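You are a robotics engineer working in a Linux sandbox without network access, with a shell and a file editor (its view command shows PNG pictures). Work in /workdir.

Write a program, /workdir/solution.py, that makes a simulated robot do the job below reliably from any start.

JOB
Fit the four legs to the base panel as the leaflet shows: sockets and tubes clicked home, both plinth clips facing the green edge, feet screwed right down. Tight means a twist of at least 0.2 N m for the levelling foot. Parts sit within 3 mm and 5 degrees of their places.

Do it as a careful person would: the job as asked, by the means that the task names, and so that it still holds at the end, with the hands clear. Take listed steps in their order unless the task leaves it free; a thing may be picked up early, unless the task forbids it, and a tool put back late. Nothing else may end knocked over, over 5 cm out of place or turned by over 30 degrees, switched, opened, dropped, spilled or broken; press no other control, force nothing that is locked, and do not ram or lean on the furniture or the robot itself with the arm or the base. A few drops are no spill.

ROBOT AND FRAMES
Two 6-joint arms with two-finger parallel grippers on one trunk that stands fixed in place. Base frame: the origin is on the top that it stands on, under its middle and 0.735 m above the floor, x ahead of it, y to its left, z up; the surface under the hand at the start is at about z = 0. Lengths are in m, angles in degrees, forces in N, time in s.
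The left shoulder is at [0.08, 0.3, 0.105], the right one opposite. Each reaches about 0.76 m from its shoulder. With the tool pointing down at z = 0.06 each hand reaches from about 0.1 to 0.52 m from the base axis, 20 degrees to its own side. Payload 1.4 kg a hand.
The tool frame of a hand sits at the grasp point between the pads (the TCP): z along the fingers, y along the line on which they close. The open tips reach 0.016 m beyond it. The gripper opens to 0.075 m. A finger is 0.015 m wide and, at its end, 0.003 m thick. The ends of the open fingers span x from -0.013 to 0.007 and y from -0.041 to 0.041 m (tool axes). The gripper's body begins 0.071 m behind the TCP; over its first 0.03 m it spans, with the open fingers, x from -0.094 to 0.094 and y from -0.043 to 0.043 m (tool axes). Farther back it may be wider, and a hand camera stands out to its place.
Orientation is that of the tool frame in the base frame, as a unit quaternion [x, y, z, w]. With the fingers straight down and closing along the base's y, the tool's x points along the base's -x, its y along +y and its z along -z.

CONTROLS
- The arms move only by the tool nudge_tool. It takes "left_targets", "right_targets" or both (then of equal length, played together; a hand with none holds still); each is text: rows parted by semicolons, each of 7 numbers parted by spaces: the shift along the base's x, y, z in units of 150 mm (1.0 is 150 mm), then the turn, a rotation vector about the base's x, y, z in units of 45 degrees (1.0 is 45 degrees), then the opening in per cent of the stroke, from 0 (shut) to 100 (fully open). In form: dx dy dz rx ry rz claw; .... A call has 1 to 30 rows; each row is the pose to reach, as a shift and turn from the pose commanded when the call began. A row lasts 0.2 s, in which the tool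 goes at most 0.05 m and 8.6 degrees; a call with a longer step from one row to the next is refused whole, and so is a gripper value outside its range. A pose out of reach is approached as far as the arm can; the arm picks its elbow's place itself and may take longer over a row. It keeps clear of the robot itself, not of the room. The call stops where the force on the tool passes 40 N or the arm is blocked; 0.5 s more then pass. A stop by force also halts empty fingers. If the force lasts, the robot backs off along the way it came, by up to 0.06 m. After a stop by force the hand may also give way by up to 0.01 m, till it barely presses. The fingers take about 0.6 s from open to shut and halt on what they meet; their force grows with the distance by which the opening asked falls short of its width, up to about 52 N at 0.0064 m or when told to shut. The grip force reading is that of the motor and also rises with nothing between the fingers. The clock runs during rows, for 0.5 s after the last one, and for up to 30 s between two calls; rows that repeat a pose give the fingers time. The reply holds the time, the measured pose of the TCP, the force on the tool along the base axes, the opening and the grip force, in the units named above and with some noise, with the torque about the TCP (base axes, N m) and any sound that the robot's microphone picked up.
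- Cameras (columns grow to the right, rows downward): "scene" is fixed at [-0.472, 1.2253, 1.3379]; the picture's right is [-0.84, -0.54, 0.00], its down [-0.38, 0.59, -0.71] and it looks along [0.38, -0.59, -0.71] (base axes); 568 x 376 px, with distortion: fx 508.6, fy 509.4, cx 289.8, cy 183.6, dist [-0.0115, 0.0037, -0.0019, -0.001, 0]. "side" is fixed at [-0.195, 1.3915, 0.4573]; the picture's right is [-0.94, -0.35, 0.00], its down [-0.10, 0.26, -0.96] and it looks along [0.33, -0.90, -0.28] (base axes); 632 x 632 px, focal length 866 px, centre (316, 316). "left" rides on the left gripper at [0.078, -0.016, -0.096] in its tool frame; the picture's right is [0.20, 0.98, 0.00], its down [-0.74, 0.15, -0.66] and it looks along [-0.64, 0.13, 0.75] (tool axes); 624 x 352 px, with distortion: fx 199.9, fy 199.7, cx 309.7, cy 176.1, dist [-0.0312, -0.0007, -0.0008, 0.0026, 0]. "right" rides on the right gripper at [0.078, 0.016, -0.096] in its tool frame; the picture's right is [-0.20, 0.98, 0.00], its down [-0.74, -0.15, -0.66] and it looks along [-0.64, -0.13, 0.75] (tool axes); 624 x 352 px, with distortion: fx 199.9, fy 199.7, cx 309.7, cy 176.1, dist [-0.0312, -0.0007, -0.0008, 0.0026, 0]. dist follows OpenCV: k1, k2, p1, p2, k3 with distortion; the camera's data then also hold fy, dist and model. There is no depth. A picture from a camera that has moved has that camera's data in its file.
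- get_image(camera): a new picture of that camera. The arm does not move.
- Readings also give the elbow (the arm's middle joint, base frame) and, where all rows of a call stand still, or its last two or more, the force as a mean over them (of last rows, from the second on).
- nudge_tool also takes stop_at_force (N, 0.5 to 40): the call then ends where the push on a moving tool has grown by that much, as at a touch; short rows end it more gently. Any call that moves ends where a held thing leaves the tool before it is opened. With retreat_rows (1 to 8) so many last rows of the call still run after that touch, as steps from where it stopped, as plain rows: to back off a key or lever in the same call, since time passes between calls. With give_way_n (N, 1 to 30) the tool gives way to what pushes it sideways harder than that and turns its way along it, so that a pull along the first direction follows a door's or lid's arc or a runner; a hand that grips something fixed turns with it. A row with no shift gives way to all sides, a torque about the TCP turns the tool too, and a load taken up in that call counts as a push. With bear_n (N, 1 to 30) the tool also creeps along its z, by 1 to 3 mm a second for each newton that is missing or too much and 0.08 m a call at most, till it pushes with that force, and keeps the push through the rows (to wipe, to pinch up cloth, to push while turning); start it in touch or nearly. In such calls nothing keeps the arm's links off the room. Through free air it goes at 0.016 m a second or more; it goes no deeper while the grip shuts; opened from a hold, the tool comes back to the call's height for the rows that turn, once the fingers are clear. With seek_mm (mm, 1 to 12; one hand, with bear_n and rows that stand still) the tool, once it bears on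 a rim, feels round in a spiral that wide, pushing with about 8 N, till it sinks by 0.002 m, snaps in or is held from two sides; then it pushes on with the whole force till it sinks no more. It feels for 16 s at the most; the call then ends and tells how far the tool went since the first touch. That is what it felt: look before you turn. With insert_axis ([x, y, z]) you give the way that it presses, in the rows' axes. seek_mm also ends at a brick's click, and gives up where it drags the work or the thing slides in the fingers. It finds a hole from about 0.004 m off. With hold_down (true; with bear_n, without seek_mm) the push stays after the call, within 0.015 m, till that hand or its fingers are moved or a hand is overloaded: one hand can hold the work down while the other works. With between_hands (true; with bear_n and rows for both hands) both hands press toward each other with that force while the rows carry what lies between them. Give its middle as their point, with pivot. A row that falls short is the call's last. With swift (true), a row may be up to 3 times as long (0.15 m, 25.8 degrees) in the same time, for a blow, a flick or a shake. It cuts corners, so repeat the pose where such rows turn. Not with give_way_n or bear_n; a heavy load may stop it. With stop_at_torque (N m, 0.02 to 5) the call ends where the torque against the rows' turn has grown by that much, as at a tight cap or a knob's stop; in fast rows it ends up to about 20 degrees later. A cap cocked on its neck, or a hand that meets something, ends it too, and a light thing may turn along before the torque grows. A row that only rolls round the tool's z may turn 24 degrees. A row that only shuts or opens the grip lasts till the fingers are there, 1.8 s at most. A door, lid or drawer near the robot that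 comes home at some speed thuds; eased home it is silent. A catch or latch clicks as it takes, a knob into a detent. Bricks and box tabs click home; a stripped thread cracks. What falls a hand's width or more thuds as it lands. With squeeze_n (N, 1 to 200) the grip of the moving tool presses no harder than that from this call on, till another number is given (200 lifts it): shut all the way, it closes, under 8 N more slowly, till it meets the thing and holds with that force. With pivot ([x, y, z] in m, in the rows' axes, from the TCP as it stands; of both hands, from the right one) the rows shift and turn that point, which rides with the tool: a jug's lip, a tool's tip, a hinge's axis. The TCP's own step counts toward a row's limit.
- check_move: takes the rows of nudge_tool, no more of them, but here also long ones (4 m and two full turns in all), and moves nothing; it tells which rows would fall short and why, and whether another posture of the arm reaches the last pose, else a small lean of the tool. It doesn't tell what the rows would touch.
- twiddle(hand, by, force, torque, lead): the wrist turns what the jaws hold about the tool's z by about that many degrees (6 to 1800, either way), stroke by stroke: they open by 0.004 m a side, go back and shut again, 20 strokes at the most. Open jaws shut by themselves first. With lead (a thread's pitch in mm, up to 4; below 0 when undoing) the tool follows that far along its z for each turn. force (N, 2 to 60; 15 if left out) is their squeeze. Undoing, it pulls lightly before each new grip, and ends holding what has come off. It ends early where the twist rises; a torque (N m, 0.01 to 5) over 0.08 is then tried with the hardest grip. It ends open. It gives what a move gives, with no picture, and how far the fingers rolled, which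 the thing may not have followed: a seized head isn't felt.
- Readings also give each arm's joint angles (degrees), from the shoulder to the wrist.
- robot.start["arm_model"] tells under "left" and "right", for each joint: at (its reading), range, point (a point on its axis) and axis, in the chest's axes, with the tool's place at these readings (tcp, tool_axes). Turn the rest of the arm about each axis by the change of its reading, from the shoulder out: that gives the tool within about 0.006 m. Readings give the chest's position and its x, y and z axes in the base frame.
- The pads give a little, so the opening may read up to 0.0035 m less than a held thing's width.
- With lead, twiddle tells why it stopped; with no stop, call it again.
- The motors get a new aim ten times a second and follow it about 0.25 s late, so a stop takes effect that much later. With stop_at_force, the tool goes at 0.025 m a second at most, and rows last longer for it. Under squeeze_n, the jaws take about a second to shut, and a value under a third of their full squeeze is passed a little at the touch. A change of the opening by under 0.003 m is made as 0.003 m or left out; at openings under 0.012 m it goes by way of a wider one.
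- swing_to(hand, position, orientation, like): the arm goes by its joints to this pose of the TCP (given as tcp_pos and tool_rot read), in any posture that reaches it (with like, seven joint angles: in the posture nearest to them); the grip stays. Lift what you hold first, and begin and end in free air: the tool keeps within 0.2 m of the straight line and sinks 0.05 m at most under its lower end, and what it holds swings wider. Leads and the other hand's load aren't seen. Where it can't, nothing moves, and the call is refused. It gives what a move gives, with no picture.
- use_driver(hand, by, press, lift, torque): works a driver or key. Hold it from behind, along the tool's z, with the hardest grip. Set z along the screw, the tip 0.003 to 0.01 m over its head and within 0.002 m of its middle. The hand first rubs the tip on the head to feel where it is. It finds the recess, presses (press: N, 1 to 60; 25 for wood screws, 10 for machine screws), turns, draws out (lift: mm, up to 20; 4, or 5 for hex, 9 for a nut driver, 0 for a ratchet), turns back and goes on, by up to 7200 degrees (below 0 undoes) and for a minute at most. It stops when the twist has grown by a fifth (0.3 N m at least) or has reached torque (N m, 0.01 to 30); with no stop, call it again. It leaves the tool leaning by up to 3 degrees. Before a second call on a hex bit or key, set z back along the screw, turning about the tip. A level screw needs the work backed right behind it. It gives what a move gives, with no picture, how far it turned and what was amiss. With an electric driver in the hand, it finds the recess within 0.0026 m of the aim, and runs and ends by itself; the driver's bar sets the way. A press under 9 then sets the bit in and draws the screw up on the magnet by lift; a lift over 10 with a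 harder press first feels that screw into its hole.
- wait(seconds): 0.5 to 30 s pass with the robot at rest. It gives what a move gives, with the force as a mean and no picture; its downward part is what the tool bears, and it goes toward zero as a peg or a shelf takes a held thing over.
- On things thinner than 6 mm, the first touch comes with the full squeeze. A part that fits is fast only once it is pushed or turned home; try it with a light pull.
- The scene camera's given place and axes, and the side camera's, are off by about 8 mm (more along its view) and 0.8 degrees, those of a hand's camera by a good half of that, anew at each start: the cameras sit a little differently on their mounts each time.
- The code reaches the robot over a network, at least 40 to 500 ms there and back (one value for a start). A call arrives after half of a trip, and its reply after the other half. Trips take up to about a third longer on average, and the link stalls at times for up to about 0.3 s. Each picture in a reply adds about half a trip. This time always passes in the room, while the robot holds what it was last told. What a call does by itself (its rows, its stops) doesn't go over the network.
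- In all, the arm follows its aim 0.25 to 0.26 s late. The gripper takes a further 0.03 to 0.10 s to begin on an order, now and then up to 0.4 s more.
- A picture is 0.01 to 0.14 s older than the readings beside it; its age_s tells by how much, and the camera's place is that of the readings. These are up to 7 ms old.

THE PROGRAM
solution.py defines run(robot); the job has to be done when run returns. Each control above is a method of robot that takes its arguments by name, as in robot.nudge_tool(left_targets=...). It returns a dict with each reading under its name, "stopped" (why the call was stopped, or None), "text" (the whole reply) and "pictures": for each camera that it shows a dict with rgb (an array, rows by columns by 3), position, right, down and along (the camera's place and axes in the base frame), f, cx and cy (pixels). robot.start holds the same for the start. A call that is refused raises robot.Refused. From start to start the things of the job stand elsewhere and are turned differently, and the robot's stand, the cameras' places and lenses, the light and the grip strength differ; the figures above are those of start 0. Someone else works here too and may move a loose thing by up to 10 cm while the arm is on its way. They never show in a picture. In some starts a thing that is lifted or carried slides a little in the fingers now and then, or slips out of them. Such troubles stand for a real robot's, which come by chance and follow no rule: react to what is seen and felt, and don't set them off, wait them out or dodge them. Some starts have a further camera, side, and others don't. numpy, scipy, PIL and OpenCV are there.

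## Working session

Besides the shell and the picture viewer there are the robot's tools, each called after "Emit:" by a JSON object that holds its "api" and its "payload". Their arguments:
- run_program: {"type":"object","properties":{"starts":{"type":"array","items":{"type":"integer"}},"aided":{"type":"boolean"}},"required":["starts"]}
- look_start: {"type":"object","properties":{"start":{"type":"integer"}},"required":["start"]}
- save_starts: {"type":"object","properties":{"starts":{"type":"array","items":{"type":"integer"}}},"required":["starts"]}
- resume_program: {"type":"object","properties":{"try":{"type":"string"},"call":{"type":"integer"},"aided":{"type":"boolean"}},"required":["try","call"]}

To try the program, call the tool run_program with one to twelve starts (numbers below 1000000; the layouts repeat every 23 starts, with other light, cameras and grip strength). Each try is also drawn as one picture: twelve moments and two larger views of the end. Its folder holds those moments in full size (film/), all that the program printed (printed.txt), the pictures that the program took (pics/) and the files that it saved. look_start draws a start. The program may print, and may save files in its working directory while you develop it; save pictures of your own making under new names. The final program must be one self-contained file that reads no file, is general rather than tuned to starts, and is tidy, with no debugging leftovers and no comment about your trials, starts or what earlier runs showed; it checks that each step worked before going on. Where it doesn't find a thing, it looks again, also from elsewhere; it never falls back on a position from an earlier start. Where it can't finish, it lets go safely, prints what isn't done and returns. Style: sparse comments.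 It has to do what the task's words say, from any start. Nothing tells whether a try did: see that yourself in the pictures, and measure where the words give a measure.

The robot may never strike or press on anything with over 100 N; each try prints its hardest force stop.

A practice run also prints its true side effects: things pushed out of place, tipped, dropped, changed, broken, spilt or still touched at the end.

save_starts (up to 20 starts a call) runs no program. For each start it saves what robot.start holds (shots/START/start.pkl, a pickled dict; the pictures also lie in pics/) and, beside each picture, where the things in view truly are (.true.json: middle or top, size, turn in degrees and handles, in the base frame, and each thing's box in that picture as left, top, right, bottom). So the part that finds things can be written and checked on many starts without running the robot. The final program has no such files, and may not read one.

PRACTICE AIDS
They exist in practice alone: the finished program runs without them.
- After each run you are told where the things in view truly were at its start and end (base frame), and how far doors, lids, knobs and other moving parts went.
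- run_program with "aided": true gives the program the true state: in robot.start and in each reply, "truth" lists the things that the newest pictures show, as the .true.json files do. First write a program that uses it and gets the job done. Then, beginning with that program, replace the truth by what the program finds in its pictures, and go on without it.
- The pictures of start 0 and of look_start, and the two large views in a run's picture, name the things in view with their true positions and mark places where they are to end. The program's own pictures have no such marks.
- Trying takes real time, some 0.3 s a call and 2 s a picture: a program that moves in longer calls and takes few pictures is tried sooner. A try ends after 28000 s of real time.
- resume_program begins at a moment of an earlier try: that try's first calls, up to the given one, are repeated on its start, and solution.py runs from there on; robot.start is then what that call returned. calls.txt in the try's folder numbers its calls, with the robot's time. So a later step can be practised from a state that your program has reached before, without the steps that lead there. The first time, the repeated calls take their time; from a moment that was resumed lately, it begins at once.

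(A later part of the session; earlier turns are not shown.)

```bash
cd /workdir/dev && cat job.py
```

```text
# The job

HALF = {'socket': 0.022, 'tube': 0.0535, 'clip': 0.009, 'foot': 0.021}
HOLES = {'socket': (2, 3, 0, 1), 'tube': (2, 3, 0, 1), 'clip': (0, 1), 'foot': (0, 1, 2, 3)}
CORNERS = 'front right', 'front left', 'back right', 'back left'
PITCH, BOTTOMED, TIGHT, PRESS = 0.003, 0.17, 0.29, 28
SHOULDER_HEIGHT = 0.046
NEAR_TRIES = (0, 0), (0, 0), (1, 0), (-1, 0), (0, 1), (0, -1)
FAR_TRIES = (0, 0), (2, 0), (-2, 0), (1, 1), (-1, -1), (1, -1), (-1, 1)


class Seat:
    """Where one part of one leg belongs; the part first meets the leg when it is higher by entry."""
    LEVEL = {'socket': 0.010, 'tube': 0.058, 'clip': 0.041, 'foot': 0.104}
    ENTRY = {'socket': 0.012, 'tube': 0.0275, 'clip': 0.0795, 'foot': 0.0285}

    def __init__(self, panel, kind, hole):
        self.panel, self.kind, self.hole, self.below, self.part = panel, kind, hole, [], None
        self.done, self.unsure, self.presses = False, False, 0
        self.T = pose(rz(np.pi), Panel.holes[hole] + self.LEVEL[kind] * EZ)
        self.entry = self.ENTRY[kind]
        self.release = {'clip': 0.006, 'foot': 0.011}.get(kind, 0.0)
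        self.push = {'socket': 0.8, 'tube': 0.2}.get(kind, 0.0)

    def __str__(self):
        return 'the %s %s' % (CORNERS[self.hole], self.kind)

    @property
    def pose(self):
        return self.panel.T @ self.T

    def miss(self, part):
        """The part's lower end sideways, its height above its place, and its lean."""
        T = inv(self.pose) @ part.pose
        return np.r_[apply(T, -HALF[self.kind] * EZ)[:2], T[2, 3], T[:2, 2]]

    def entered(self, part):
        miss = self.miss(part)
        return np.linalg.norm(miss[:2]) < 0.004 and miss[2] < self.entry - 0.0045

    def guesses(self, anywhere):
        """The poses that the part can have on its leg, in the frame of its place."""
        if self.kind == 'clip':
            return np.vstack([pose(rz(np.arange(0, 360, 1.5) * DEG), z * EZ) for z in (0, SHOULDER_HEIGHT, 0.032)[:1 + 2 * anywhere]])
        return shift(np.arange(0, self.entry, 0.0005)[:, None] * EZ)

    def turned(self):
        T = inv(self.pose) @ self.part.pose
        return np.arctan2(T[1, 0], T[0, 0])


class Wrench:
    """A hand at a foot, with the turns that it can give it in one stroke."""

    def __init__(self, arm, seat, hold, start, length):
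        self.arm, self.seat, self.hold, self.start, self.length = arm, seat, hold, start, length

    def tool(self, angles, sunk=0.0):
        height = np.maximum(self.seat.miss(self.seat.part)[2] - sunk, 0) + 0 * angles
        return raised(self.seat.pose @ pose(rz(self.start - angles)), height[..., None]) @ self.hold

    def turn(self, angle, down, aside=0.0):
        """Turn the gripped foot clockwise, bearing on it with these forces; gives the twist at the end."""
        arm, point = self.arm, self.seat.part.pose[:3, 3]
        angles = np.linspace(0, angle, 2 + int(angle / (8 * DEG)))[1:]
        path = arm.readings_for(self.tool(angles, PITCH * angles / (2 * np.pi)))
        plain = np.array(arm.lead(path))
        force = aside * unit((point - arm_base(arm.hand)) * [1, 1, 0]) - down * EZ
        push = arm.pushing(path, point, force) - path
        share = next((k for k in np.linspace(1, 0.05, 20) if arm.allowed(plain + k * push, path, MOST_OVERREACH - 0.006).all()), 0)
        arm.play(arm.rows(plain + share * push, 0.9))
        resistance = arm.torque[2]
        note('stroke', angle / DEG, down * share, aside, twist(inv(self.tool(angle)) @ arm.pose) * MM, arm.force, arm.torque, arm.width)
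        if down > 4:
            arm.play(arm.rows([path[-1]], 0.6))
        return resistance


class Job(Cell):
    def __init__(self, robot):
        super().__init__(robot)
        self.seats, self.seat, self.snags, self.attempt, self.rests, self.trouble = [], None, [], None, None, None

    def snag_cost(self, part, arm, grasp):
        """Ways that went wrong before are the less welcome."""
        return sum(3.0 * (a is arm) + 5.0 * (a is arm and g is grasp) for p, a, g in self.snags if np.linalg.norm(p - part.pose[:3, 3]) < 0.02)

    def choose(self, seats):
        """The part, arm and grasp for the first seat, such that all of these seats are served best, and the cost of that grasp."""
        kind = seats[0].kind
        loose = [p for p in self.parts if p.kind == kind and p.parent is None]
        ways = [(arm, grasp) for arm in self.arms for grasp in GRASPS[kind]]
        picks = np.array([[pick_costs(self, arm, part, grasp).min() + self.snag_cost(part, arm, grasp) for arm, grasp in ways] for part in loose])
        places = np.array([[seat_costs(self, arm, loose[0], grasp, seat).min() for arm, grasp in ways] for seat in seats])
        one_armed = (places.reshape(len(seats), 1, 2, -1).min(3) + picks.reshape(len(loose), 2, -1).min(2)).min(2)
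        costs = np.minimum((places[:, None] + picks).min(2), np.minimum(one_armed + REGRASP, 4 * REGRASP))
        costs[0] += NEVER * (picks.min(1) >= NEVER)
        j = linear_sum_assignment(costs)[1][0]
        note('choose', costs)
        part, total, self.rests = loose[j], picks[j] + places[0], None
        if total.min() > REGRASP:
            *self.rests, to_go = detours(self, part, ways, places[0])
            total = picks[j] + to_go
        return part, *ways[total.argmin()], picks[j, total.argmin()] if total.min() < NEVER else NEVER

    def confirm(self, arm, part):
        """See that a loose part is still where it was."""
        part.loosen(part.unrest())
        if not self.observe(arm, [part])[part].sound:
            self.drop(part)
            raise Halted('the %s has moved' % part.kind)

    def shove(self, part, most):
        """Push a part that is hard to grip a little way over the table; tells whether there was a way to that costs no more than most."""
        options = [o for o in pushes(self, part, self.rng) if o[0] < most]
        if options:
            _, arm, start, end = min(options, key=lambda o: o[0])
            note('shove', _, arm.hand, start[:3, 3], end[:3, 3])
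            before = part.pose[:3, 3]
            self.park(arm.other)
            self.travel(arm, arm.readings_for(backed(start, 0.055)), 0.0)
            self.confirm(arm, part)
            offset = shift(part.pose[:3, 3] - before)
            self.drop(part)
            arm.low = True
            arm.slide(offset @ start)
            if arm.align(np.eye(4), offset @ start, np.r_[[0.0025] * 3, [4 * DEG] * 3], tries=7) == 7:
                raise Halted('the fingers do not get behind the %s' % part.kind)
            arm.slide(offset @ end, 0.15)
            self.withdraw(arm)
        return bool(options)

    def reach(self, arm, part, grasp, turn):
        """Bring the open fingers round the part."""
        def tool():
            return part.pose @ turn @ grasp.T

        note('reach', arm.hand, part.kind, part.pose[:3, 3], 'tilt', grasp.tilt)
        self.attempt = part.pose[:3, 3], arm, grasp
        self.park(arm.other)
        self.travel(arm, arm.readings_for(backed(tool(), 0.055)), grasp.opening)
        tolerance = np.r_[0.0015, 0.002, 0.0012, [3 * DEG] * 3]
        if part.parent is None:
            self.confirm(arm, part)
        else:
            self.observe(arm, [part])
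        arm.low = True
        arm.slide(backed(tool(), 0.003))
        arm.align(np.eye(4), tool(), tolerance)
        if not self.observe(arm, [part])[part].sound and part.parent is None:
            self.rematch(arm.shot, part, 1.5 * part.unrest(), 0.7)
        if arm.align(np.eye(4), tool(), 1.3 * tolerance) == MOST_MOVES and part.parent is None:
            raise Halted('the fingers do not get round the %s' % part.kind)

    def clasp(self, arm, part, grasp, turn):
        arm.grip(0.0, 200)
        arm.wait()
        note('gripped', arm.width, twist(inv(part.pose @ turn @ grasp.T) @ arm.pose) * MM)
        if abs(arm.width + 0.001 - grasp.width) > 0.005:
            if part.parent is None:
                self.drop(part)
            raise Halted('the fingers missed the %s' % part.kind)
        part.T = part.T @ turn
        part.attach(arm)
        arm.held, arm.grasp, arm.held_width = part, grasp, arm.width
        part.loosen(np.r_[0.0007, 0.006, 0.0007, 5 * DEG, DEG, 5 * DEG])
        axis = part.T[:3, 2]
        part.bind(np.array([np.r_[EY, 0, 0, 0], np.r_[0, 0, 0, np.cross(axis, EY)]]),
                  np.array([inv(grasp.T)[1, 3] - part.T[1, 3], -axis[1]]), [0.0002, 0.4 * DEG])

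    def fetch(self, seats):
        kind = seats[0].kind
        if self.missing(kind):
            self.search(kind)
        if not any(p.kind == kind and p.parent is None for p in self.parts):
            raise Halted('no %s was found' % kind)
        part, arm, grasp, cost = self.choose(seats)
        if cost > 40 and self.shove(part, cost - REGRASP):
            return
        if cost >= NEVER:
            raise Halted('no %s can be reached' % kind)
        turn = TURNS[pick_costs(self, arm, part, grasp).argmin()]
        self.reach(arm, part, grasp, turn)
        self.clasp(arm, part, grasp, turn)
        arm.lift(raised(arm.pose, 0.03))
        arm.low, arm.tries = False, 0
        self.check_hold(arm)

    def check_hold(self, arm):
        """See how the part sits in the fingers; it may have slid."""
        part = arm.held
        part.loosen(np.r_[0.0003, 0, 0.0003, 0, (0.1 if part.kind == 'tube' else 0.3) * DEG, 0])
        fit = self.observe(arm, [part])[part]
        if arm.lost_hold():
            raise Halted('the %s slipped out' % part.kind)
        if not fit.sound:
            fit = self.rematch(arm.shot, part, np.r_[0.004, 0, 0.004, 0, 10 * DEG, 0], max(0.72, fit.quality + 0.15))
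        note('in hand', arm.width, twist(part.T @ arm.grasp.T) * MM, fit.sound)

    def withdraw(self, arm, upward=False):
        arm.lift(raised(arm.pose, 0.09) if upward else backed(arm.pose, 0.055))
        arm.low = False

    def let_go(self, arm, parent):
        part, arm.held = arm.held, None
        part.attach(parent)
        part.loosen(spread(0.001, 0.001, 1, 1))
        arm.ease()
        arm.grip(arm.grasp.opening)
        self.withdraw(arm, parent and part.kind == 'clip')

    def put_down(self, arm):
        """Lay the held part where it can be taken up again in a better way."""
        part = arm.held
        poses, rest = self.rests or (resting_places(self, part), 0)
        costs = stances(self, arm, part.kind, poses, inv(part.T), arm.grasp.opening, [part]) + np.reshape(rest, (-1, 1))
        if costs.min(initial=NEVER) >= NEVER:
            self.rests = None
            raise Halted('there is no room to put the %s down' % part.kind)
        i, k = np.unravel_index(costs.argmin(), costs.shape)
        note('put down', costs.min(), poses[i][:3, 3], poses[i][:3, 2])
        goal = poses[i] @ TURNS[k]
        self.travel(arm, arm.readings_for(raised(goal, 0.03) @ inv(part.T)))
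        self.check_hold(arm)
        arm.low = True
        arm.slide(raised(goal, 0.008) @ inv(part.T))
        arm.align(part.T, goal, np.r_[0.005, 0.005, 0.003, 2 * DEG, 2 * DEG, 6 * DEG], hover=0.006)
        arm.sink(part.pose[:3, 3], part.pose[2, 3] - goal[2, 3] + 0.001)
        self.let_go(arm, None)
        part.T = pose(goal[:3, :3], np.r_[part.T[:2, 3], goal[2, 3]])
        self.belief.reset(part.slot, part.unrest())
        self.observe(arm, [part])

    def engage(self, arm, seat, turn, height, slack):
        """Line the held part up over what it meets at this height above its place, and lower it a little way in."""
        part, tip = arm.held, shift(-HALF[seat.kind] * EZ)
        tolerance = np.r_[slack, slack, 0.003, 1.5 * DEG, 1.5 * DEG, (2 if part.kind == 'clip' else 6) * DEG]
        for offset in FAR_TRIES if arm.tries > 1 else NEAR_TRIES:
            goal = seat.pose @ turn @ shift(0.0017 * np.r_[offset, 0])
            arm.slide(raised(goal, height + 0.009) @ inv(part.T), 0.3)
            for _ in range(3):
                self.check_hold(arm)
                if arm.align(part.T @ tip, raised(goal, height) @ tip, tolerance, hover=0.006) == 0:
                    break
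            note('hover', seat.miss(part) * MM[:5])
            arm.sink(part.pose[:3, 3], seat.miss(part)[2] - height + 0.003)
            note('sunk', seat.miss(part) * MM[:5], arm.force)
            if np.linalg.norm((inv(goal) @ part.pose @ tip)[:2, 3]) < 0.001 + 2 * slack:
                arm.bear(arm.readings_for(raised(goal, height - 0.012) @ inv(part.T)), part.pose[:3, 3], 6 * (part.kind == 'socket'))
                note('tried', seat.miss(part) * MM[:5], arm.force)
                if seat.miss(part)[2] < height - 0.0045:
                    return
        raise Halted('the %s does not go in' % part.kind)

    def press_home(self, arm, seat, turn):
        """Push harder and harder till the part snaps in."""
        part = arm.held
        q = arm.readings_for(seat.pose @ turn @ inv(part.T))
        from_side = abs(arm.grasp.tilt) > 50 and not seat.presses
        for force in (3, 12, 17, 22, 27) + (32, 36) * (not from_side):
            given = arm.bear(q, seat.pose[:3, 3], force)
            note('push', given, seat.miss(part) * MM[:5], arm.force, arm.width)
            if 'snap' in arm.heard or given < force:
                break
        arm.bear(q, seat.pose[:3, 3], 0, 0.3)
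        seat.presses += 1

    def thread_clip(self, arm, seat):
        """Lead the clip over the tube's shoulder and down to the socket."""
        part = arm.held
        if seat.miss(part)[2] > SHOULDER_HEIGHT:
            self.engage(arm, seat, np.eye(4), SHOULDER_HEIGHT, 0.0007)
        for height in (0.02, 0.005):
            arm.slide(raised(seat.pose, height) @ inv(part.T), 0.15)
            self.check_hold(arm)
            note('clip', seat.miss(part) * MM[:5], seat.turned() / DEG, arm.force)
        arm.align(part.T, raised(seat.pose, 0.003), np.r_[0.0015, 0.0015, 0.003, 2 * DEG, 2 * DEG, 1.5 * DEG], tries=4)

    def settle(self, arm, seat, turn, length=0.0):
        """Bring the held part, which is on its leg, as far as this grip can, and let go of it."""
        part = arm.held
        if part.kind == 'clip':
            self.thread_clip(arm, seat)
        elif part.kind == 'foot':
            arm.bear(arm.readings_for(raised(seat.pose @ turn, seat.release) @ inv(part.T)), part.pose[:3, 3], 1)
            self.check_hold(arm)
            if length:
                Wrench(arm, seat, inv(part.T), twist(turn)[5], length).turn(length, 2)
        else:
            self.press_home(arm, seat, turn)
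        self.leave(arm, seat)

    def deliver(self, arm, seat):
        part = arm.held
        costs = seat_costs(self, arm, part, arm.grasp, seat, inv(part.T))
        note('deliver', seat.hole, costs.min())
        arm.tries += 1
        if arm.tries > 2 or costs.min() > (3 * REGRASP if self.rests is None else self.rests[1].min()):
            return self.put_down(arm)
        start, length = sweep(costs) if part.kind == 'foot' and costs.min() < 20 else (costs.argmin() * 10 * DEG, 0)
        turn = pose(rz(start))
        self.travel(arm, arm.readings_for(raised(seat.pose @ turn, seat.entry + 0.025) @ inv(part.T)))
        self.check_hold(arm)
        arm.low = True
        self.engage(arm, seat, turn, seat.entry, 0.001 if part.kind == 'clip' else 0.0006)
        seat.part, part.below = part, seat.below
        self.settle(arm, seat, turn, length)

    def leave(self, arm, seat):
        self.panel.loosen(spread(0.0004, 0, 0, 0.1))
        self.let_go(arm, self.panel)
        self.review(seat, arm)

    def locate(self, seat, anywhere=True):
        """Look from up to three sides for where the part is on its leg; tells whether it was plainly seen."""
        part, guesses, scores = seat.part, seat.guesses(anywhere), 0
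        others, part.T = [p for p in self.parts if p is not part], seat.T
        jolts = self.rng.standard_normal((200, 6)) if part.kind == 'clip' else np.zeros((1, 6))
        for arm in self.inspect(part, 3):
            self.observe(arm, without=part)
            scores = scores + np.array([evidence(arm.shot, inv(arm.camera), part.shape, seat.pose @ guess, others, jolts) for guess in guesses])
            best = guesses[scores.argmax()]
            part.T = seat.T @ best
            resting = part.kind == 'clip' and seat.miss(part)[2] < 0.001
            self.belief.reset(part.slot, spread(0.0008, 0.0004, 0.5, 2) if resting else spread(0.0025, 0.003, 3, 2))
            if part.kind == 'clip':
                rivals = np.linalg.norm((guesses - best) @ [0.033, 0, 0, 1], axis=1) > 0.011
                seen = scores.max() > max(scores[rivals].max() + 12, 20)
                self.match(arm.shot, [part] * seen)
            else:
                seen = self.match(arm.shot, [part], 0.75)[part].sound
            note('plate', seat.hole, seen, scores.max(), np.median(scores), seat.turned() / DEG, seat.miss(part) * MM[:5])
            note('truth', None, part)
            if seen:
                return True
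        return False

    def review(self, seat, arm=None):
        """See where the part on the leg has got to, first with the hand that has just left it."""
        part = seat.part
        snapped, height = any('snap' in a.heard for a in self.arms), max(seat.miss(part)[2], 0)
        if snapped or part.kind == 'clip' and height < 0.012:
            height = 0.0
        part.T = raised(seat.T @ pose(rz(seat.turned())), height)
        self.belief.reset(part.slot, spread(0.0004, 0.0003, 0.5, 1) if snapped else spread(0.0008, 0.002, 1.2, 1.5))
        seen = arm and self.observe(arm, [part])[part].sound or snapped or self.locate(seat)
        note('left', seen, seat.miss(part) * MM[:5], seat.turned() / DEG)
        note('truth', arm, part)
        seat.unsure = False
        if not seen:
            seat.part = None
            self.drop(part)
        elif part.kind == 'clip':
            seat.done = seat.miss(part)[2] < 0.002
        elif part.kind != 'foot':
            seat.done = snapped or seat.miss(part)[2] < 0.001 and seat.presses > 1

    def take_up(self, seat):
        """Take a part that stands on its leg in the best grasp for the rest of the work."""
        part = seat.part
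        if part.kind != 'clip':
            part.T = raised(seat.T, seat.miss(part)[2])
        options = [(pick_costs(self, arm, part, grasp, push=2.0 * (seat.push > 0))[0] + self.snag_cost(part, arm, grasp), arm, grasp)
                   for arm in self.arms for grasp in GRASPS[part.kind] if not grasp.by_wall]
        costs, arm, grasp = min(options, key=lambda o: o[0].min())
        if costs.min() >= NEVER:
            raise Halted('%s cannot be reached' % seat)
        turn = TURNS[costs.argmin()]
        self.reach(arm, part, grasp, turn)
        self.clasp(arm, part, grasp, turn)
        self.snags.append(self.attempt)
        self.settle(arm, seat, turn)

    def wrench_for(self, seat, firm=False):
        """Bring a hand to the foot in the way that gives the longest strokes or, if firm, the hardest pressure."""
        part, options = seat.part, []
        for arm in self.arms:
            for grasp in (g for g in GRASPS['foot'] if -30 <= g.tilt <= 50):
                costs = stances(self, arm, 'foot', [seat.pose], grasp.T, grasp.opening, [part, *seat.below], seat.miss(part)[2], 0.0)[0]
                Q = np.nan_to_num(arm.readings_for(seat.pose @ TURNS @ grasp.T))
                for force in range(PRESS, 10, -2) if firm else (0,):
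                    start, length = sweep(costs + NEVER * ~arm.can_press(Q, seat.pose[:3, 3], force), 7 if firm else 17)
                    if length > 25 * DEG:
                        options.append((length / DEG + 15 * force - 0.25 * abs(grasp.tilt) - 3 * self.snag_cost(part, arm, grasp), arm, grasp, start, length))
        if not options:
            raise Halted('there is no room to turn %s' % seat)
        _, arm, grasp, start, length = max(options, key=lambda o: o[0])
        note('screw', arm.hand, grasp.tilt, start / DEG, length / DEG, firm)
        part.T = pose(seat.T[:3, :3], part.T[:3, 3])
        self.reach(arm, part, grasp, pose(rz(start)))
        return Wrench(arm, seat, grasp.T, start, length)

    def wind(self, wrench, angle, down=2, aside=0):
        """One stroke on the foot; gives the twist that it met."""
        arm, seat, part = wrench.arm, wrench.seat, wrench.seat.part
        arm.grip(0.0, 200 if down > 4 else 30)
        if abs(arm.width - 0.0565) > 0.004:
            raise Halted('the fingers missed %s' % seat)
        resistance = wrench.turn(angle, down, aside)
        arm.grip(STROKE)
        part.T = raised(part.T, -np.clip(seat.miss(part)[2], 0, PITCH * angle / (2 * np.pi)))
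        part.loosen(spread(0.0005, 0.001, 0.3, 0))
        for other in seat.below:
            other.loosen(spread(0.0002, 0, 0.2, 0))
        return resistance

    def rewind(self, wrench, angle):
        """Swing the open hand back for the next stroke, and see how low the foot is."""
        arm, part = wrench.arm, wrench.seat.part
        arm.follow(arm.readings_for(wrench.tool(np.linspace(angle, 0, 2 + int(angle / (8 * DEG)))[1:])))
        self.observe(arm, [part])
        note('foot', wrench.seat.miss(part) * MM[:5])
        note('truth', arm, part)
        arm.align(np.eye(4), wrench.tool(0.0), np.r_[0.0025, 0.0025, 0.002, 2.5 * DEG, 2.5 * DEG, 3 * DEG], tries=4)

    def run_down(self, seat):
        """Turn the foot lightly till it is nearly down."""
        wrench, heights = self.wrench_for(seat), [seat.miss(seat.part)[2]]
        per_turn = int(np.ceil(2 * np.pi / wrench.length))
        while heights[-1] > 0.0012 and (len(heights) <= per_turn or heights[-1] < heights[-1 - per_turn] - PITCH / 3):
            self.wind(wrench, wrench.length)
            self.rewind(wrench, wrench.length)
            heights.append(seat.miss(seat.part)[2])
        self.withdraw(wrench.arm)

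    def tighten(self, seat):
        """Turn the foot while pressing the leg on the panel, so that the leg only spins under more than the twist wanted."""
        wrench, twists = self.wrench_for(seat, True), [0.0]
        while True:
            spins = sum(t > BOTTOMED for t in twists)
            twists.append(self.wind(wrench, wrench.length, PRESS, np.clip(3 * (spins - 1), 0, 6)))
            if spins and np.mean(twists[-2:]) > TIGHT:
                break
            if spins > 4 or len(twists) * wrench.length > 600 * DEG:
                raise Halted('%s turns but does not get tight' % seat)
            self.rewind(wrench, wrench.length)
        note('tight', seat.hole, np.array(twists))
        self.withdraw(wrench.arm)

    def screw(self, seat):
        if seat.miss(seat.part)[2] > 0.002:
            self.run_down(seat)
        self.tighten(seat)
        if seat.miss(seat.part)[2] > 0.0035:
            raise Halted('%s jams before it is down' % seat)
        seat.done = True

    def spin(self, seat, angle):
        """Turn a whole leg by its tight foot."""
        wrench = self.wrench_for(seat)
        strokes = int(np.ceil(angle / wrench.length))
        for k in range(strokes):
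            if k:
                self.rewind(wrench, angle / strokes)
            self.wind(wrench, angle / strokes)
        self.withdraw(wrench.arm)

    def face_clip(self, seat):
        """Tightening spins the leg and its clip; spin them on, the tightening way, till the plate faces the green edge again."""
        foot = next(s for s in self.seats if s.kind == 'foot' and s.hole == seat.hole)
        for _ in range(8):
            seen = self.locate(seat, False)
            if abs(seat.turned()) > 2.5 * DEG:
                left = seat.turned() % (2 * np.pi)
                self.spin(foot, left + (DEG if left < 40 * DEG else -8 * DEG))
            elif seen:
                seat.done = True
                return
        raise Halted('%s does not face the green edge' % seat)

    def recover(self):
        """Get the hands into free air after a step that went wrong."""
        seat = self.seat
        for arm in self.arms:
            arm.wait()
            arm.resync()
            part = arm.held
            if arm.lost_hold() and np.linalg.norm(seat.miss(part)[:2]) < 0.015 or part and arm.low and seat.entered(part):
                seat.part, part.below = part, seat.below
            if part and part is seat.part:
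                self.leave(arm, seat)
            elif arm.lost_hold():
                self.drop(part)
                arm.held = None
            if arm.low:
                arm.low = False
                if arm.held:
                    arm.lift(raised(arm.pose, 0.03))
                else:
                    arm.ease()
                    arm.grip(max(arm.opening, min(arm.width + 0.016, STROKE)))
                    self.withdraw(arm)

    def persist(self, step, done, most):
        """Repeat a step till it is done, recovering from whatever goes wrong."""
        for _ in range(most):
            try:
                self.recover() if self.trouble else step()
                self.trouble = None
            except Halted as why:
                note('TROUBLE', why)
                self.snags += [self.attempt] if self.attempt else []
                self.trouble, self.attempt = why, None
                if self.seat:
                    self.seat.unsure = True
            if done() and not self.trouble:
                return
        raise Halted(self.trouble or 'gave up on %s' % self.seat)

    def advance(self):
        seat, holder = self.seat, next((arm for arm in self.arms if arm.held), None)
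        if holder:
            self.deliver(holder, seat)
        elif seat.part is None:
            self.fetch([s for s in self.seats if s.kind == seat.kind and not s.done])
        elif seat.unsure:
            self.review(seat)
        elif seat.kind == 'foot':
            self.screw(seat)
        else:
            self.take_up(seat)

    def check_clip(self, seat):
        self.seat, seat.done = seat, False
        self.persist(lambda: self.face_clip(seat), lambda: seat.done, 6)

    def work(self):
        if not self.seats:
            self.persist(self.survey, lambda: self.floor == 0, 6)
            self.seats = [Seat(self.panel, kind, hole) for kind, holes in HOLES.items() for hole in holes]
        clips = [s for s in self.seats if s.kind == 'clip']
        for seat in self.seats:
            if not seat.done:
                note('checkpoint', self)
                for arm in self.arms:
                    arm.heard = ''
                self.seat, seat.below = seat, [s.part for s in self.seats if s.hole == seat.hole and s.done]
                self.persist(self.advance, lambda: seat.done, 30)
                if seat.kind == 'foot' and seat.hole < len(clips):
                    self.check_clip(clips[seat.hole])
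        note('checkpoint', self)
        for seat in clips:
            self.check_clip(seat)

    def wind_up(self):
        """Leave the hands empty and clear."""
        def step():
            for arm in self.arms:
                if arm.held:
                    self.put_down(arm)
            for arm in self.arms:
                self.park(arm)

        self.rests = None
        self.persist(step, lambda: all(parked(arm) and not arm.held for arm in self.arms), 8)


def run(robot):
    job = Job(robot)
    for stage in (job.work, job.wind_up):
        try:
            stage()
        except Halted as why:
            print('Stopped:', why)
    undone = [str(seat) for seat in job.seats if not seat.done] if job.seats else ['the whole job']
    print('Not done: ' + ', '.join(undone) if undone else 'All four legs are fitted.')
```

```bash
cd /workdir/dev && cat plan.py cell.py
```

```text
# Choosing grasps

class Grasp:
    """The tool's pose in a part's frame, and the part's width between the pads."""

    def __init__(self, width, height, tilt, turn=0, back=0.0, ahead=0.0, aside=0.0, gape=0.02, cost=0.0):
        self.T = shift(ahead * EX) @ pose(rz(turn * DEG)) @ pose(tool_rot(0, tilt * DEG), [-back, aside, height])
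        self.width, self.opening, self.cost, self.tilt = width, min(width + gape, STROKE), cost, tilt
        self.by_wall = aside != 0


GRASPS = {'socket': [Grasp(0.043, 0.015, t, cost=(t < 0 or t > 45) * 2.0) for t in (-60, -45, -30, -15, 0, 10, 20, 30, 45, 60)] +
                    [Grasp(0.043, 0.012, t, cost=3) for t in (-90, 90)] + [Grasp(0.058, -0.008, t) for t in (-150, -135, -110, 110, 135, 150)],
          'tube': [Grasp(0.031, 0.038, t) for t in (0, 15, 30, 45)] +
                  [Grasp(w, h, t, back=np.sign(t) * 0.005, gape=0.016, cost=c + extra) for w, h, extra in ((0.034, 0.002, 0), (0.031, 0.036, 2))
                   for t, c in ((60, 0), (70, 1), (90, 2), (-45, 0), (-55, 1), (-70, 2), (-90, 2), (-125, 2), (115, 2))],
          'clip': [Grasp(0.042, 0.012, t, turn, gape=0.016, cost=c + (t / 30) ** 4) for turn, c in ((0, 0), (-11, 2), (11, 2)) for t in (0, 15, 30, 45)] +
                  [Grasp(0.042, 0.012, t, turn, gape=0.016, cost=c + (t / 30) ** 4) for turn, c in ((180, 0), (158, 2), (202, 2)) for t in (-20, 0, 15, 30, 45)] +
                  [Grasp(0.056, 0.012, t, turn, ahead=0.007, cost=(t / 30) ** 4) for turn in (90, -90) for t in (-20, 0, 15, 30, 45)] +
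                  [Grasp(0.0075, 0.013, t, side * turn, back=0.0065, aside=side * 0.0172, gape=0.017, cost=3) for side in (-1, 1) for turn in range(-10, 191, 25) for t in (10, 30)],
          'foot': [Grasp(0.0574, 0.017, t, cost=(t < 0) * 2.0) for t in (-30, -15, 0, 10, 20, 30, 40, 50)] +
                  [Grasp(0.0574, 0.02, t, back=np.sign(t) * 0.005, cost=4) for t in (-80, -50, 57, 80)] + [Grasp(0.041, -0.016, t) for t in (-135, -126, 126, 135)]}
RESTS = {'socket': lying(27.5, 0.022, 4), 'tube': lying(0, 0.0535) + lying(90, 0.017, 8), 'clip': lying(0, 0.009, 12), 'foot': lying(0, 0.021)}
SIDE_RESTS = {'socket': lying(105.3, 0.0265, 8), 'foot': lying(88, 0.0287, 8)}
TURNS = pose(rz(np.arange(0, 360, 10) * DEG))
NEVER, REGRASP, EASY_REACH = 1000.0, 12.0, 0.33


def raised(T, by):
    return shift(by * EZ) @ T


def backed(T, by):
    """The tool pose drawn back, half upward and half along the fingers."""
    return shift(by * unit(EZ - T[..., :3, 2])) @ T


def stances(room, arm, kind, poses, hold, opening, skip, low=0.0, high=0.03, push=0.0):
    """The cost of having the tool at hold in the frame of a part, for each of its poses and each turn about its axis."""
    tool = np.array(poses)[:, None] @ TURNS[:1 if kind == 'clip' else None] @ hold
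    cost = np.full(tool.shape[:2], NEVER)
    ok = (np.abs(tool[..., 2, 1]) < 0.55) & (tool[..., 2, 2] < -0.25)
    Q = arm.readings_for(np.array([raised(tool[ok], low), raised(tool[ok], high), backed(raised(tool[ok], low), 0.055)]))
    spare = margin(Q).min(0)
    Q, spare, ok[ok] = Q[:, spare > 0], spare[spare > 0], spare > 0
    if ok.any():
        gap = room.clearance(arm, Q.reshape(-1, 6), opening, skip=skip, resting=True).reshape(3, -1).min(0)
        T, at, axes = chain(arm.hand, Q[0])
        levers = np.cross(axes, T[:, None, :3, 3] - at)[:, 3:, 2]
        cramped = (np.maximum(0.016 - gap, 0) / 0.005) ** 2 + (np.maximum(14 * DEG - spare, 0) / (6 * DEG)) ** 2 + 20 * ((gap < 0.002) | (spare < 3 * DEG))
        awkward = ((levers / 0.06) ** 2).sum(1) * (0.05 + push) + 0.2 * Q[0, :, 5] ** 2 + (T[:, 2, 1] / 0.25) ** 2
        for force in (18, 24, 30) if push else ():
            awkward += 4 * push * ~arm.can_press(Q[0], (tool[ok] @ inv(hold))[:, :3, 3], force)
        cost[ok] = np.where(gap < -0.002, NEVER, cramped + awkward)
    return cost


def pick_costs(room, arm, part, grasp, poses=None, push=0.0):
    return grasp.cost + stances(room, arm, part.kind, [part.pose] if poses is None else poses, grasp.T, grasp.opening, [part, *part.below], push=push)


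def seat_costs(room, arm, part, grasp, seat, hold=None, low=None):
    return NEVER * grasp.by_wall + stances(room, arm, part.kind, [seat.pose], grasp.T if hold is None else hold, grasp.opening, [part, *seat.below],
                                           seat.release if low is None else low, seat.entry + 0.025, seat.push)[0]


def sweep(costs, most=17):
    """The longest run of usable turns: the angle at its anticlockwise end, and its length."""
    ok = np.tile(costs < 20, 2)
    runs = [min(np.argmin(np.r_[ok[k + len(costs):k:-1], False]), most + 1) for k in range(len(costs))]
    k = int(np.argmax([n - 0.01 * np.roll(costs, -k - 1)[::-1][:n].sum() for k, n in enumerate(runs)]))
    return k * 10 * DEG, (runs[k] - 1) * 10 * DEG


def resting_places(room, part):
    """Poses in which the part could be put down for a fresh grip: mid-panel, and on bare table before each arm."""
    cells = GRID[::8, ::8]
    others = np.vstack([beads(p.kind, p.pose)[0][:, :2] for p in room.parts if p is not part] + [np.ones(2)])
    free = np.minimum(np.linalg.norm(cells[..., None, :] - others, axis=3).min(2) - 0.03, room.litter[::8, ::8] + 0.02)
    spots = [room.panel.T[:3, 3]] if np.linalg.norm(others - room.panel.T[:2, 3], axis=1).min() > 0.1 else []
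    for arm in room.arms:
        reach = np.linalg.norm(cells - arm_base(arm.hand)[:2], axis=2)
        score = np.where(room.table(0.07)[::8, ::8], np.minimum(free, 0.1) - 0.2 * np.abs(reach - EASY_REACH), 0)
        for _ in range(2):
            at = np.unravel_index(score.argmax(), score.shape)
            if free[at] > (0.065 if part.kind == 'tube' else 0.045) and score[at] > 0:
                spots.append(np.r_[cells[at], 0])
            score[np.linalg.norm(cells - cells[at], axis=2) < 0.12] = 0
    rests = RESTS[part.kind] + SIDE_RESTS.get(part.kind, []) * int(part.pose[2, 2] < 0.5)
    return np.array([shift(p) @ rest for p in spots for rest in rests]).reshape(-1, 4, 4)


def detours(room, part, ways, direct):
    """Resting places with the cost still to come from each, and that cost for each way of holding the part."""
    poses = resting_places(room, part)
    there = np.array([pick_costs(room, arm, part, grasp, poses).min(1) for arm, grasp in ways])
    to_go, rest = direct, None
    for _ in range(3):
        rest = (there + to_go[:, None]).min(0, initial=NEVER) + REGRASP
        to_go = np.minimum(direct, (there + rest).min(1, initial=NEVER))
    return poses, rest, to_go


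def pushes(room, part, rng, way=0.045, count=100000):
    """Ways to push a part with the shut fingers to where it is easier to grip: (cost, arm, tool at the start, tool at the end)."""
    headings, points = ring(12), apply(part.pose, part_balls(part.kind)[:, :3])
    moved, bottom, top = shift(way * headings) @ part.pose, points[:, 2].min(), points[:, 2].max()
    after = np.min([pick_costs(room, arm, part, grasp, moved).min(1) for arm in room.arms for grasp in GRASPS[part.kind]], 0)
    off_range = [np.min([np.abs(np.linalg.norm(T[..., :2, 3] - arm_base(hand)[:2], axis=-1) - EASY_REACH) for hand in SIGN], 0) for T in (part.pose, moved)]
    gain = (off_range[0] - off_range[1]) / way
    after = np.where((after >= NEVER) & (gain > 0.4), 200 - 40 * gain, after)
    for i, T in enumerate(moved):
        centres, radius = beads(part.kind, T)
        after[i] += REGRASP * any(clearance(part.kind, T, p.kind, p.pose) < 0.005 for p in room.parts if p is not part)
        after[i] += REGRASP * (bottom < PANEL_TOP / 2) * np.maximum(1 - room.litter[cell_of(centres[:, :2])].min() / radius, 0) * 2
    k = rng.integers(len(headings), size=count)
    azimuth, tilt, roll, level, lead = rng.uniform([-np.pi, 0, -np.pi, bottom + 0.005, 0.014], [np.pi, 60 * DEG, np.pi, bottom + 0.6 * (top - bottom), 0.045], (count, 5)).T
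    R, behind = tool_rot(azimuth, tilt) @ rz(roll), ((part.pose[:3, 3] - points) @ headings.T).max(0)[k] + lead
    start = pose(R, part.pose[:3, 3] * [1, 1, 0] + level[:, None] * EZ - behind[:, None] * headings[k] - 0.016 * R[..., 2])
    end = shift((way + np.minimum(lead, 0.025))[:, None] * headings[k]) @ start
    options = []
    for arm in room.arms:
        Q = arm.readings_for(np.array([start, backed(start, 0.055), end, backed(end, 0.055)]))
        keep = np.flatnonzero((margin(Q).min(0) > 5 * DEG) & (after[k] < after.min() + 2 * REGRASP) & (after[k] < NEVER))[:2500]
        gap = np.ones(len(keep))
        for rows, skip in zip(Q, ([], [], [part], [part])):
            if len(keep):
                gap = np.minimum(gap, room.clearance(arm, rows[keep], 0.0, skip=skip, resting=True))
                keep, gap = keep[gap > 0.002], gap[gap > 0.002]
        options += [(after[k[i]] + (max(0.016 - g, 0) / 0.004) ** 2, arm, start[i], end[i]) for i, g in zip(keep, gap)]
    return options


# Looking round

FIRST_VIEWS = np.array([[25, -10, 100, 75, 40, -90], [0, 0, 85, 75, 40, -90], [-30, -5, 95, 75, 40, -90], [-35, -20, 100, 70, 0, 0]]) * DEG
COUNT = {'socket': 4, 'tube': 4, 'clip': 2, 'foot': 4}
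PLAIN, FAINT = 0.67, 0.56


def sight(shot, C, cells):
    """How well a camera at each of the poses C sees each spot of the table."""
    Q = apply(inv(C), np.c_[cells, np.full(len(cells), 0.02)])
    d2 = (Q ** 2).sum(-1)
    return shot.sees(Q.reshape(-1, 3), 15).reshape(d2.shape) * (C[..., 2, 3, None] ** 2 / d2) ** 3 / d2


class Cell(Room):
    def __init__(self, robot):
        self.belief, self.rng, self.last_seen = Belief(), np.random.default_rng(0), {}
        super().__init__([Arm(robot, hand, self.belief) for hand in SIGN])

    def travel(self, arm, goal, opening=None):
        if not np.isfinite(goal).all():
            raise Halted('the %s arm cannot reach there' % arm.hand)
        arm.resync()
        if opening is not None and abs(opening - arm.opening) > 0.002:
            arm.grip(opening)
        path = self.route(arm, goal, self.rng) or self.route(arm, goal, self.rng, room=0.006)
        note('travel', arm.hand, goal / DEG, path and len(path))
        if path is None:
            raise Halted('the %s arm found no clear way' % arm.hand)
        arm.follow(path, 0.9)

    def park(self, arm):
        if not parked(arm):
            self.travel(arm, mirrored(arm, PARKED))

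    def match(self, shot, things, least=0.0):
        """Learn from where the picture shows these things; gives their fits."""
        arm, fits = shot.arm, {}
        now = arm.q, arm.lean
        if shot.joints[0] is not arm.q:
            arm.moved(*shot.joints)
        for thing in things:
            if np.linalg.norm(thing.pose[:3, 3] - arm.camera[:3, 3]) < 0.6:
                fit = fits[thing] = Fit(shot, arm, thing, [o for o in self.parts if o is not thing], self.rng)
                fit.sound &= fit.quality > least
                if fit.sound:
                    self.belief.learn(fit.A, fit.H, fit.g)
        note('fits', shot, fits)
        if now[0] is not arm.q:
            arm.moved(*now)
        return fits

    def rematch(self, shot, thing, sigma, least):
        """Look for a thing that may have been jolted by sigma; nothing changes unless it fits better than least."""
        before = self.belief.P.copy()
        thing.loosen(sigma)
        fit = self.match(shot, [thing], least)[thing]
        if not fit.sound:
            self.belief.P = before
        return fit

    def views(self, shots):
        out = []
        for shot in shots:
            now = shot.arm.q, shot.arm.lean
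            shot.arm.moved(*shot.joints)
            out.append((shot, shot.arm.camera))
            shot.arm.moved(*now)
        return out

    def calibrate(self, arm, shots):
        """Find the panel in the pictures and tie the arm's geometry to it."""
        guesses = [(*panel_guess(shot, C), shot, C) for shot, C in self.views(shots)]
        now = arm.q, arm.lean
        for score, T, shot, C in sorted(guesses, key=lambda g: -g[0]):
            if score > 1.2:
                if self.panel is None:
                    self.panel = Thing('panel', T)
                    self.belief.join(self.panel, spread(0.05, 0.0002, 0.02, 8))
                arm.moved(*shot.joints)
                H, back = np.diag(spread(0.012, 0.015, 6, 4) ** -2.0), inv(self.panel.T)
                self.belief.learn(adjoint(back) @ (self.panel.jacobian() - arm.jacobian(camera=True)), H, H @ twist(back @ arm.camera @ inv(C) @ T))
                arm.moved(*now)
                if any(fit.sound for fit in self.match(shot, [self.panel]).values()):
                    return sum(fit.sound for other in shots if other is not shot for fit in self.match(other, [self.panel]).values()) > 0
        return False

    def scan(self, arm, cells, shots, most, need):
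        """Take more pictures until these spots of the table are well seen."""
        Q = mirrored(arm, self.rng.uniform([-70, -25, 45, 45, -45, -110], [115, 55, 125, 84, 45, 110], (9000, 6)) * DEG)
        T = arm.frames(Q)[0]
        C = T @ arm.mount
        keep = np.flatnonzero((C[:, 2, 2] < -0.8) & (C[:, 2, 3] < 0.36) & (T[:, 2, 3] > 0.15))[:900]
        gains = sight(arm.shot, C[keep], cells)
        seen = sum(sight(shot, camera, cells) for shot, camera in self.views(shots)) + np.zeros(len(cells))
        for _ in range(most):
            gain = (np.sqrt(np.minimum(seen + gains, need)) - np.sqrt(np.minimum(seen, need))).mean(1) / np.sqrt(need)
            if gain.max() < 0.03:
                break
            for i in np.argsort(0.02 * np.abs(Q[keep] - arm.q).max(1) - gain / gain.max() * 0.2)[:60]:
                if self.clearance(arm, Q[keep[i]][None], arm.opening)[0] > 0.03 and self.route(arm, Q[keep[i]], self.rng):
                    self.travel(arm, Q[keep[i]])
                    shots.append(arm.look())
                    self.match(shots[-1], [self.panel])
                    seen += gains[i]
                    break

    def add(self, kind, T):
        part = Thing(kind, T)
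        self.belief.join(part, part.unrest())
        self.parts.append(part)
        return part

    def drop(self, part):
        """Forget a part that is not where it was thought to be."""
        self.last_seen[part.kind] = part.pose[:2, 3]
        self.parts.remove(part)
        self.belief.members.remove(part)

    def missing(self, kind):
        return COUNT[kind] - sum(p.kind == kind for p in self.parts)

    def over_panel(self):
        return np.abs(self.on_panel(GRID)).max(0) < 0.14

    def take_stock(self, views, area, fallen=(), least=FAINT):
        """Check the loose parts in this area against the views, and add those that are new."""
        for part in [p for p in self.parts if p.parent is None and area[cell_of(p.T[:2, 3])]]:
            score = judge(best_views(views, part.T[:3, 3]), part.kind, part.T, [p for p in self.parts if p is not part], spread(0.002, 0, 0, 3), self.rng)[0]
            if 0 != score < 0.45:
                note('gone', part.kind, part.T[:3, 3], score)
                self.drop(part)
        for part in self.parts:
            area = area & (np.linalg.norm(GRID[:, :, None] - beads(part.kind, part.pose)[0][:, :2], axis=3).min(2) > 0.028)
        new = []
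        for score, kind, T in detect(views, area, PANEL_TOP * self.over_panel(), self.parts, fallen, least, self.rng):
            note('found', kind, score, T[:3, 3], T[:3, 2])
            if self.missing(kind) and all(clearance(kind, T, p.kind, p.pose) > -0.012 for p in self.parts):
                new.append(self.add(kind, T))
        return new

    def search(self, kind):
        """Look for a missing part: near where one was last seen, then all over the table, then also beside it and for fainter signs."""
        table, (u, v) = self.table() | self.over_panel(), self.on_panel(GRID)
        beside = (u < 0.37) & (v > 0.2) & (v < 0.8) & (GRID[..., 0] > 0.02)
        stages = [(table, 7, PLAIN), (table | beside, 10, FAINT)]
        if kind in self.last_seen:
            distance = np.linalg.norm(GRID - self.last_seen[kind], axis=2)
            stages[:0] = [((table | beside) & (distance < radius), pictures, PLAIN) for radius, pictures in ((0.14, 3), (0.3, 4))]
        nearest = np.linalg.norm(GRID - arm_base('left')[:2], axis=2) < np.linalg.norm(GRID - arm_base('right')[:2], axis=2) + 0.05
        for area, pictures, least in stages:
            shots = []
            for arm, share in zip(self.arms, (area & nearest, area & ~nearest)):
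                if share.sum() > 0.2 * area.sum():
                    self.park(arm.other)
                    self.scan(arm, GRID[::8, ::8][share[::8, ::8]], shots, pictures, 14.0)
            new = self.take_stock(self.views(shots), area, [kind], least) if shots else []
            for shot in shots:
                self.match(shot, new)
            if not self.missing(kind):
                return

    def survey(self):
        shots = []
        for arm in self.arms:
            T = fk(arm.hand, arm.q)
            arm.swing(ik(arm.hand, raised(T, max(0.14 - T[2, 3], 0))))
        for arm in self.arms:
            own = []
            for q in [*FIRST_VIEWS, *(FIRST_VIEWS[::-1] + np.array([-12, 0, 0, 0, 0, 10]) * DEG)]:
                self.travel(arm, mirrored(arm, q), 0.0)
                own.append(arm.look())
                if len(own) % len(FIRST_VIEWS) == 0 and self.calibrate(arm, own):
                    break
            else:
                raise Halted('the panel was not found')
            shots += own
            v = -SIGN[arm.hand] * self.on_panel(GRID)[1]
            self.scan(arm, GRID[::8, ::8][(self.table() & (v > 0) & (v < 0.52))[::8, ::8]], shots, 6, 9.0)
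            self.park(arm)
        views = self.views(shots)
        self.litter = litter(views, self.over_panel())
        self.take_stock(views, self.table())
        for arm in self.arms:
            self.belief.reset(arm.slot, 0.5 * arm.doubt)
        self.belief.reset(self.panel.slot, spread(0.002, 0.0002, 0.02, 0.5))
        for shot in shots:
            self.match(shot, [self.panel] + self.parts)
        self.floor = 0.0

    def observe(self, arm, first=(), without=None):
        """Take a picture and bring all that it shows up to date."""
        shot = arm.look()
        rest = sorted((p for p in self.parts if p not in first and p is not without), key=lambda p: np.linalg.norm(p.pose[:3, 3] - arm.camera[:3, 3]))
        fits = self.match(shot, [self.panel, *rest[:8], *first])
        fit = fits.get(self.panel)
        if fit and fit.count > 60 and fit.quality < 0.4 and self.rematch(shot, self.panel, spread(0.004, 0.002, 1, 2), 0.7).sound:
            fits = self.match(shot, first)
        return fits

    def viewpoints(self, arm, part, taken):
        """Joints from which the camera has the part in plain sight from the front, with their costs."""
        azimuth, tilt, gap, u, v = self.rng.uniform([-120, -25, 0.14, 0.15, 0.12], [120, 50, 0.28, 0.85, 0.6], (4000, 5)).T
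        R, rays = tool_rot(azimuth * DEG, tilt * DEG), unit(arm.shot.rays(np.c_[u * arm.shot.w, v * arm.shot.h]))
        toward = -np.einsum('nij,nj->ni', R @ arm.mount[:3, :3], rays)
        Q = arm.readings_for(pose(R, part.pose[:3, 3] + gap[:, None] * toward - R @ arm.mount[:3, 3]))
        bearing = unit(toward[:, :2])
        cost = 0.1 * np.abs(Q - arm.q).max(1) + 4 * gap + 0.5 * bearing[:, 0] + 0.6 * np.abs(toward[:, 2] - 0.6) + sum(2 * np.maximum(bearing @ b - 0.6, 0) for b in taken)
        whole = arm.shot.sees(((gap[:, None] * rays)[:, None] + 0.04 * ring(8)).reshape(-1, 3)).reshape(-1, 8).all(1)
        keep = np.flatnonzero((margin(Q) > 6 * DEG) & (toward[:, 2] > 0.3) & (toward[:, 2] < 0.85) & whole)
        keep = keep[np.argsort(cost[keep])[:150]]
        keep = keep[self.clearance(arm, Q[keep], STROKE, resting=True) > 0.02] if len(keep) else keep
        return [(cost[i], arm, Q[i], bearing[i]) for i in keep]

    def inspect(self, part, count):
        """Bring a hand's camera to up to count viewpoints of a part on the panel, one after another; yields that arm."""
        taken = []
        for _ in range(count):
            for _, arm, q, bearing in sorted((v for arm in self.arms for v in self.viewpoints(arm, part, taken)), key=lambda v: v[0]):
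                back = inv(arm.frames(q)[0] @ arm.mount)
                if len(outline(arm.shot, part.shape, back @ part.pose, [(o.shape, back @ o.pose) for o in self.parts if o is not part]).Q) > 25:
                    self.park(arm.other)
                    self.travel(arm, q)
                    taken.append(bearing)
                    yield arm
                    break
```

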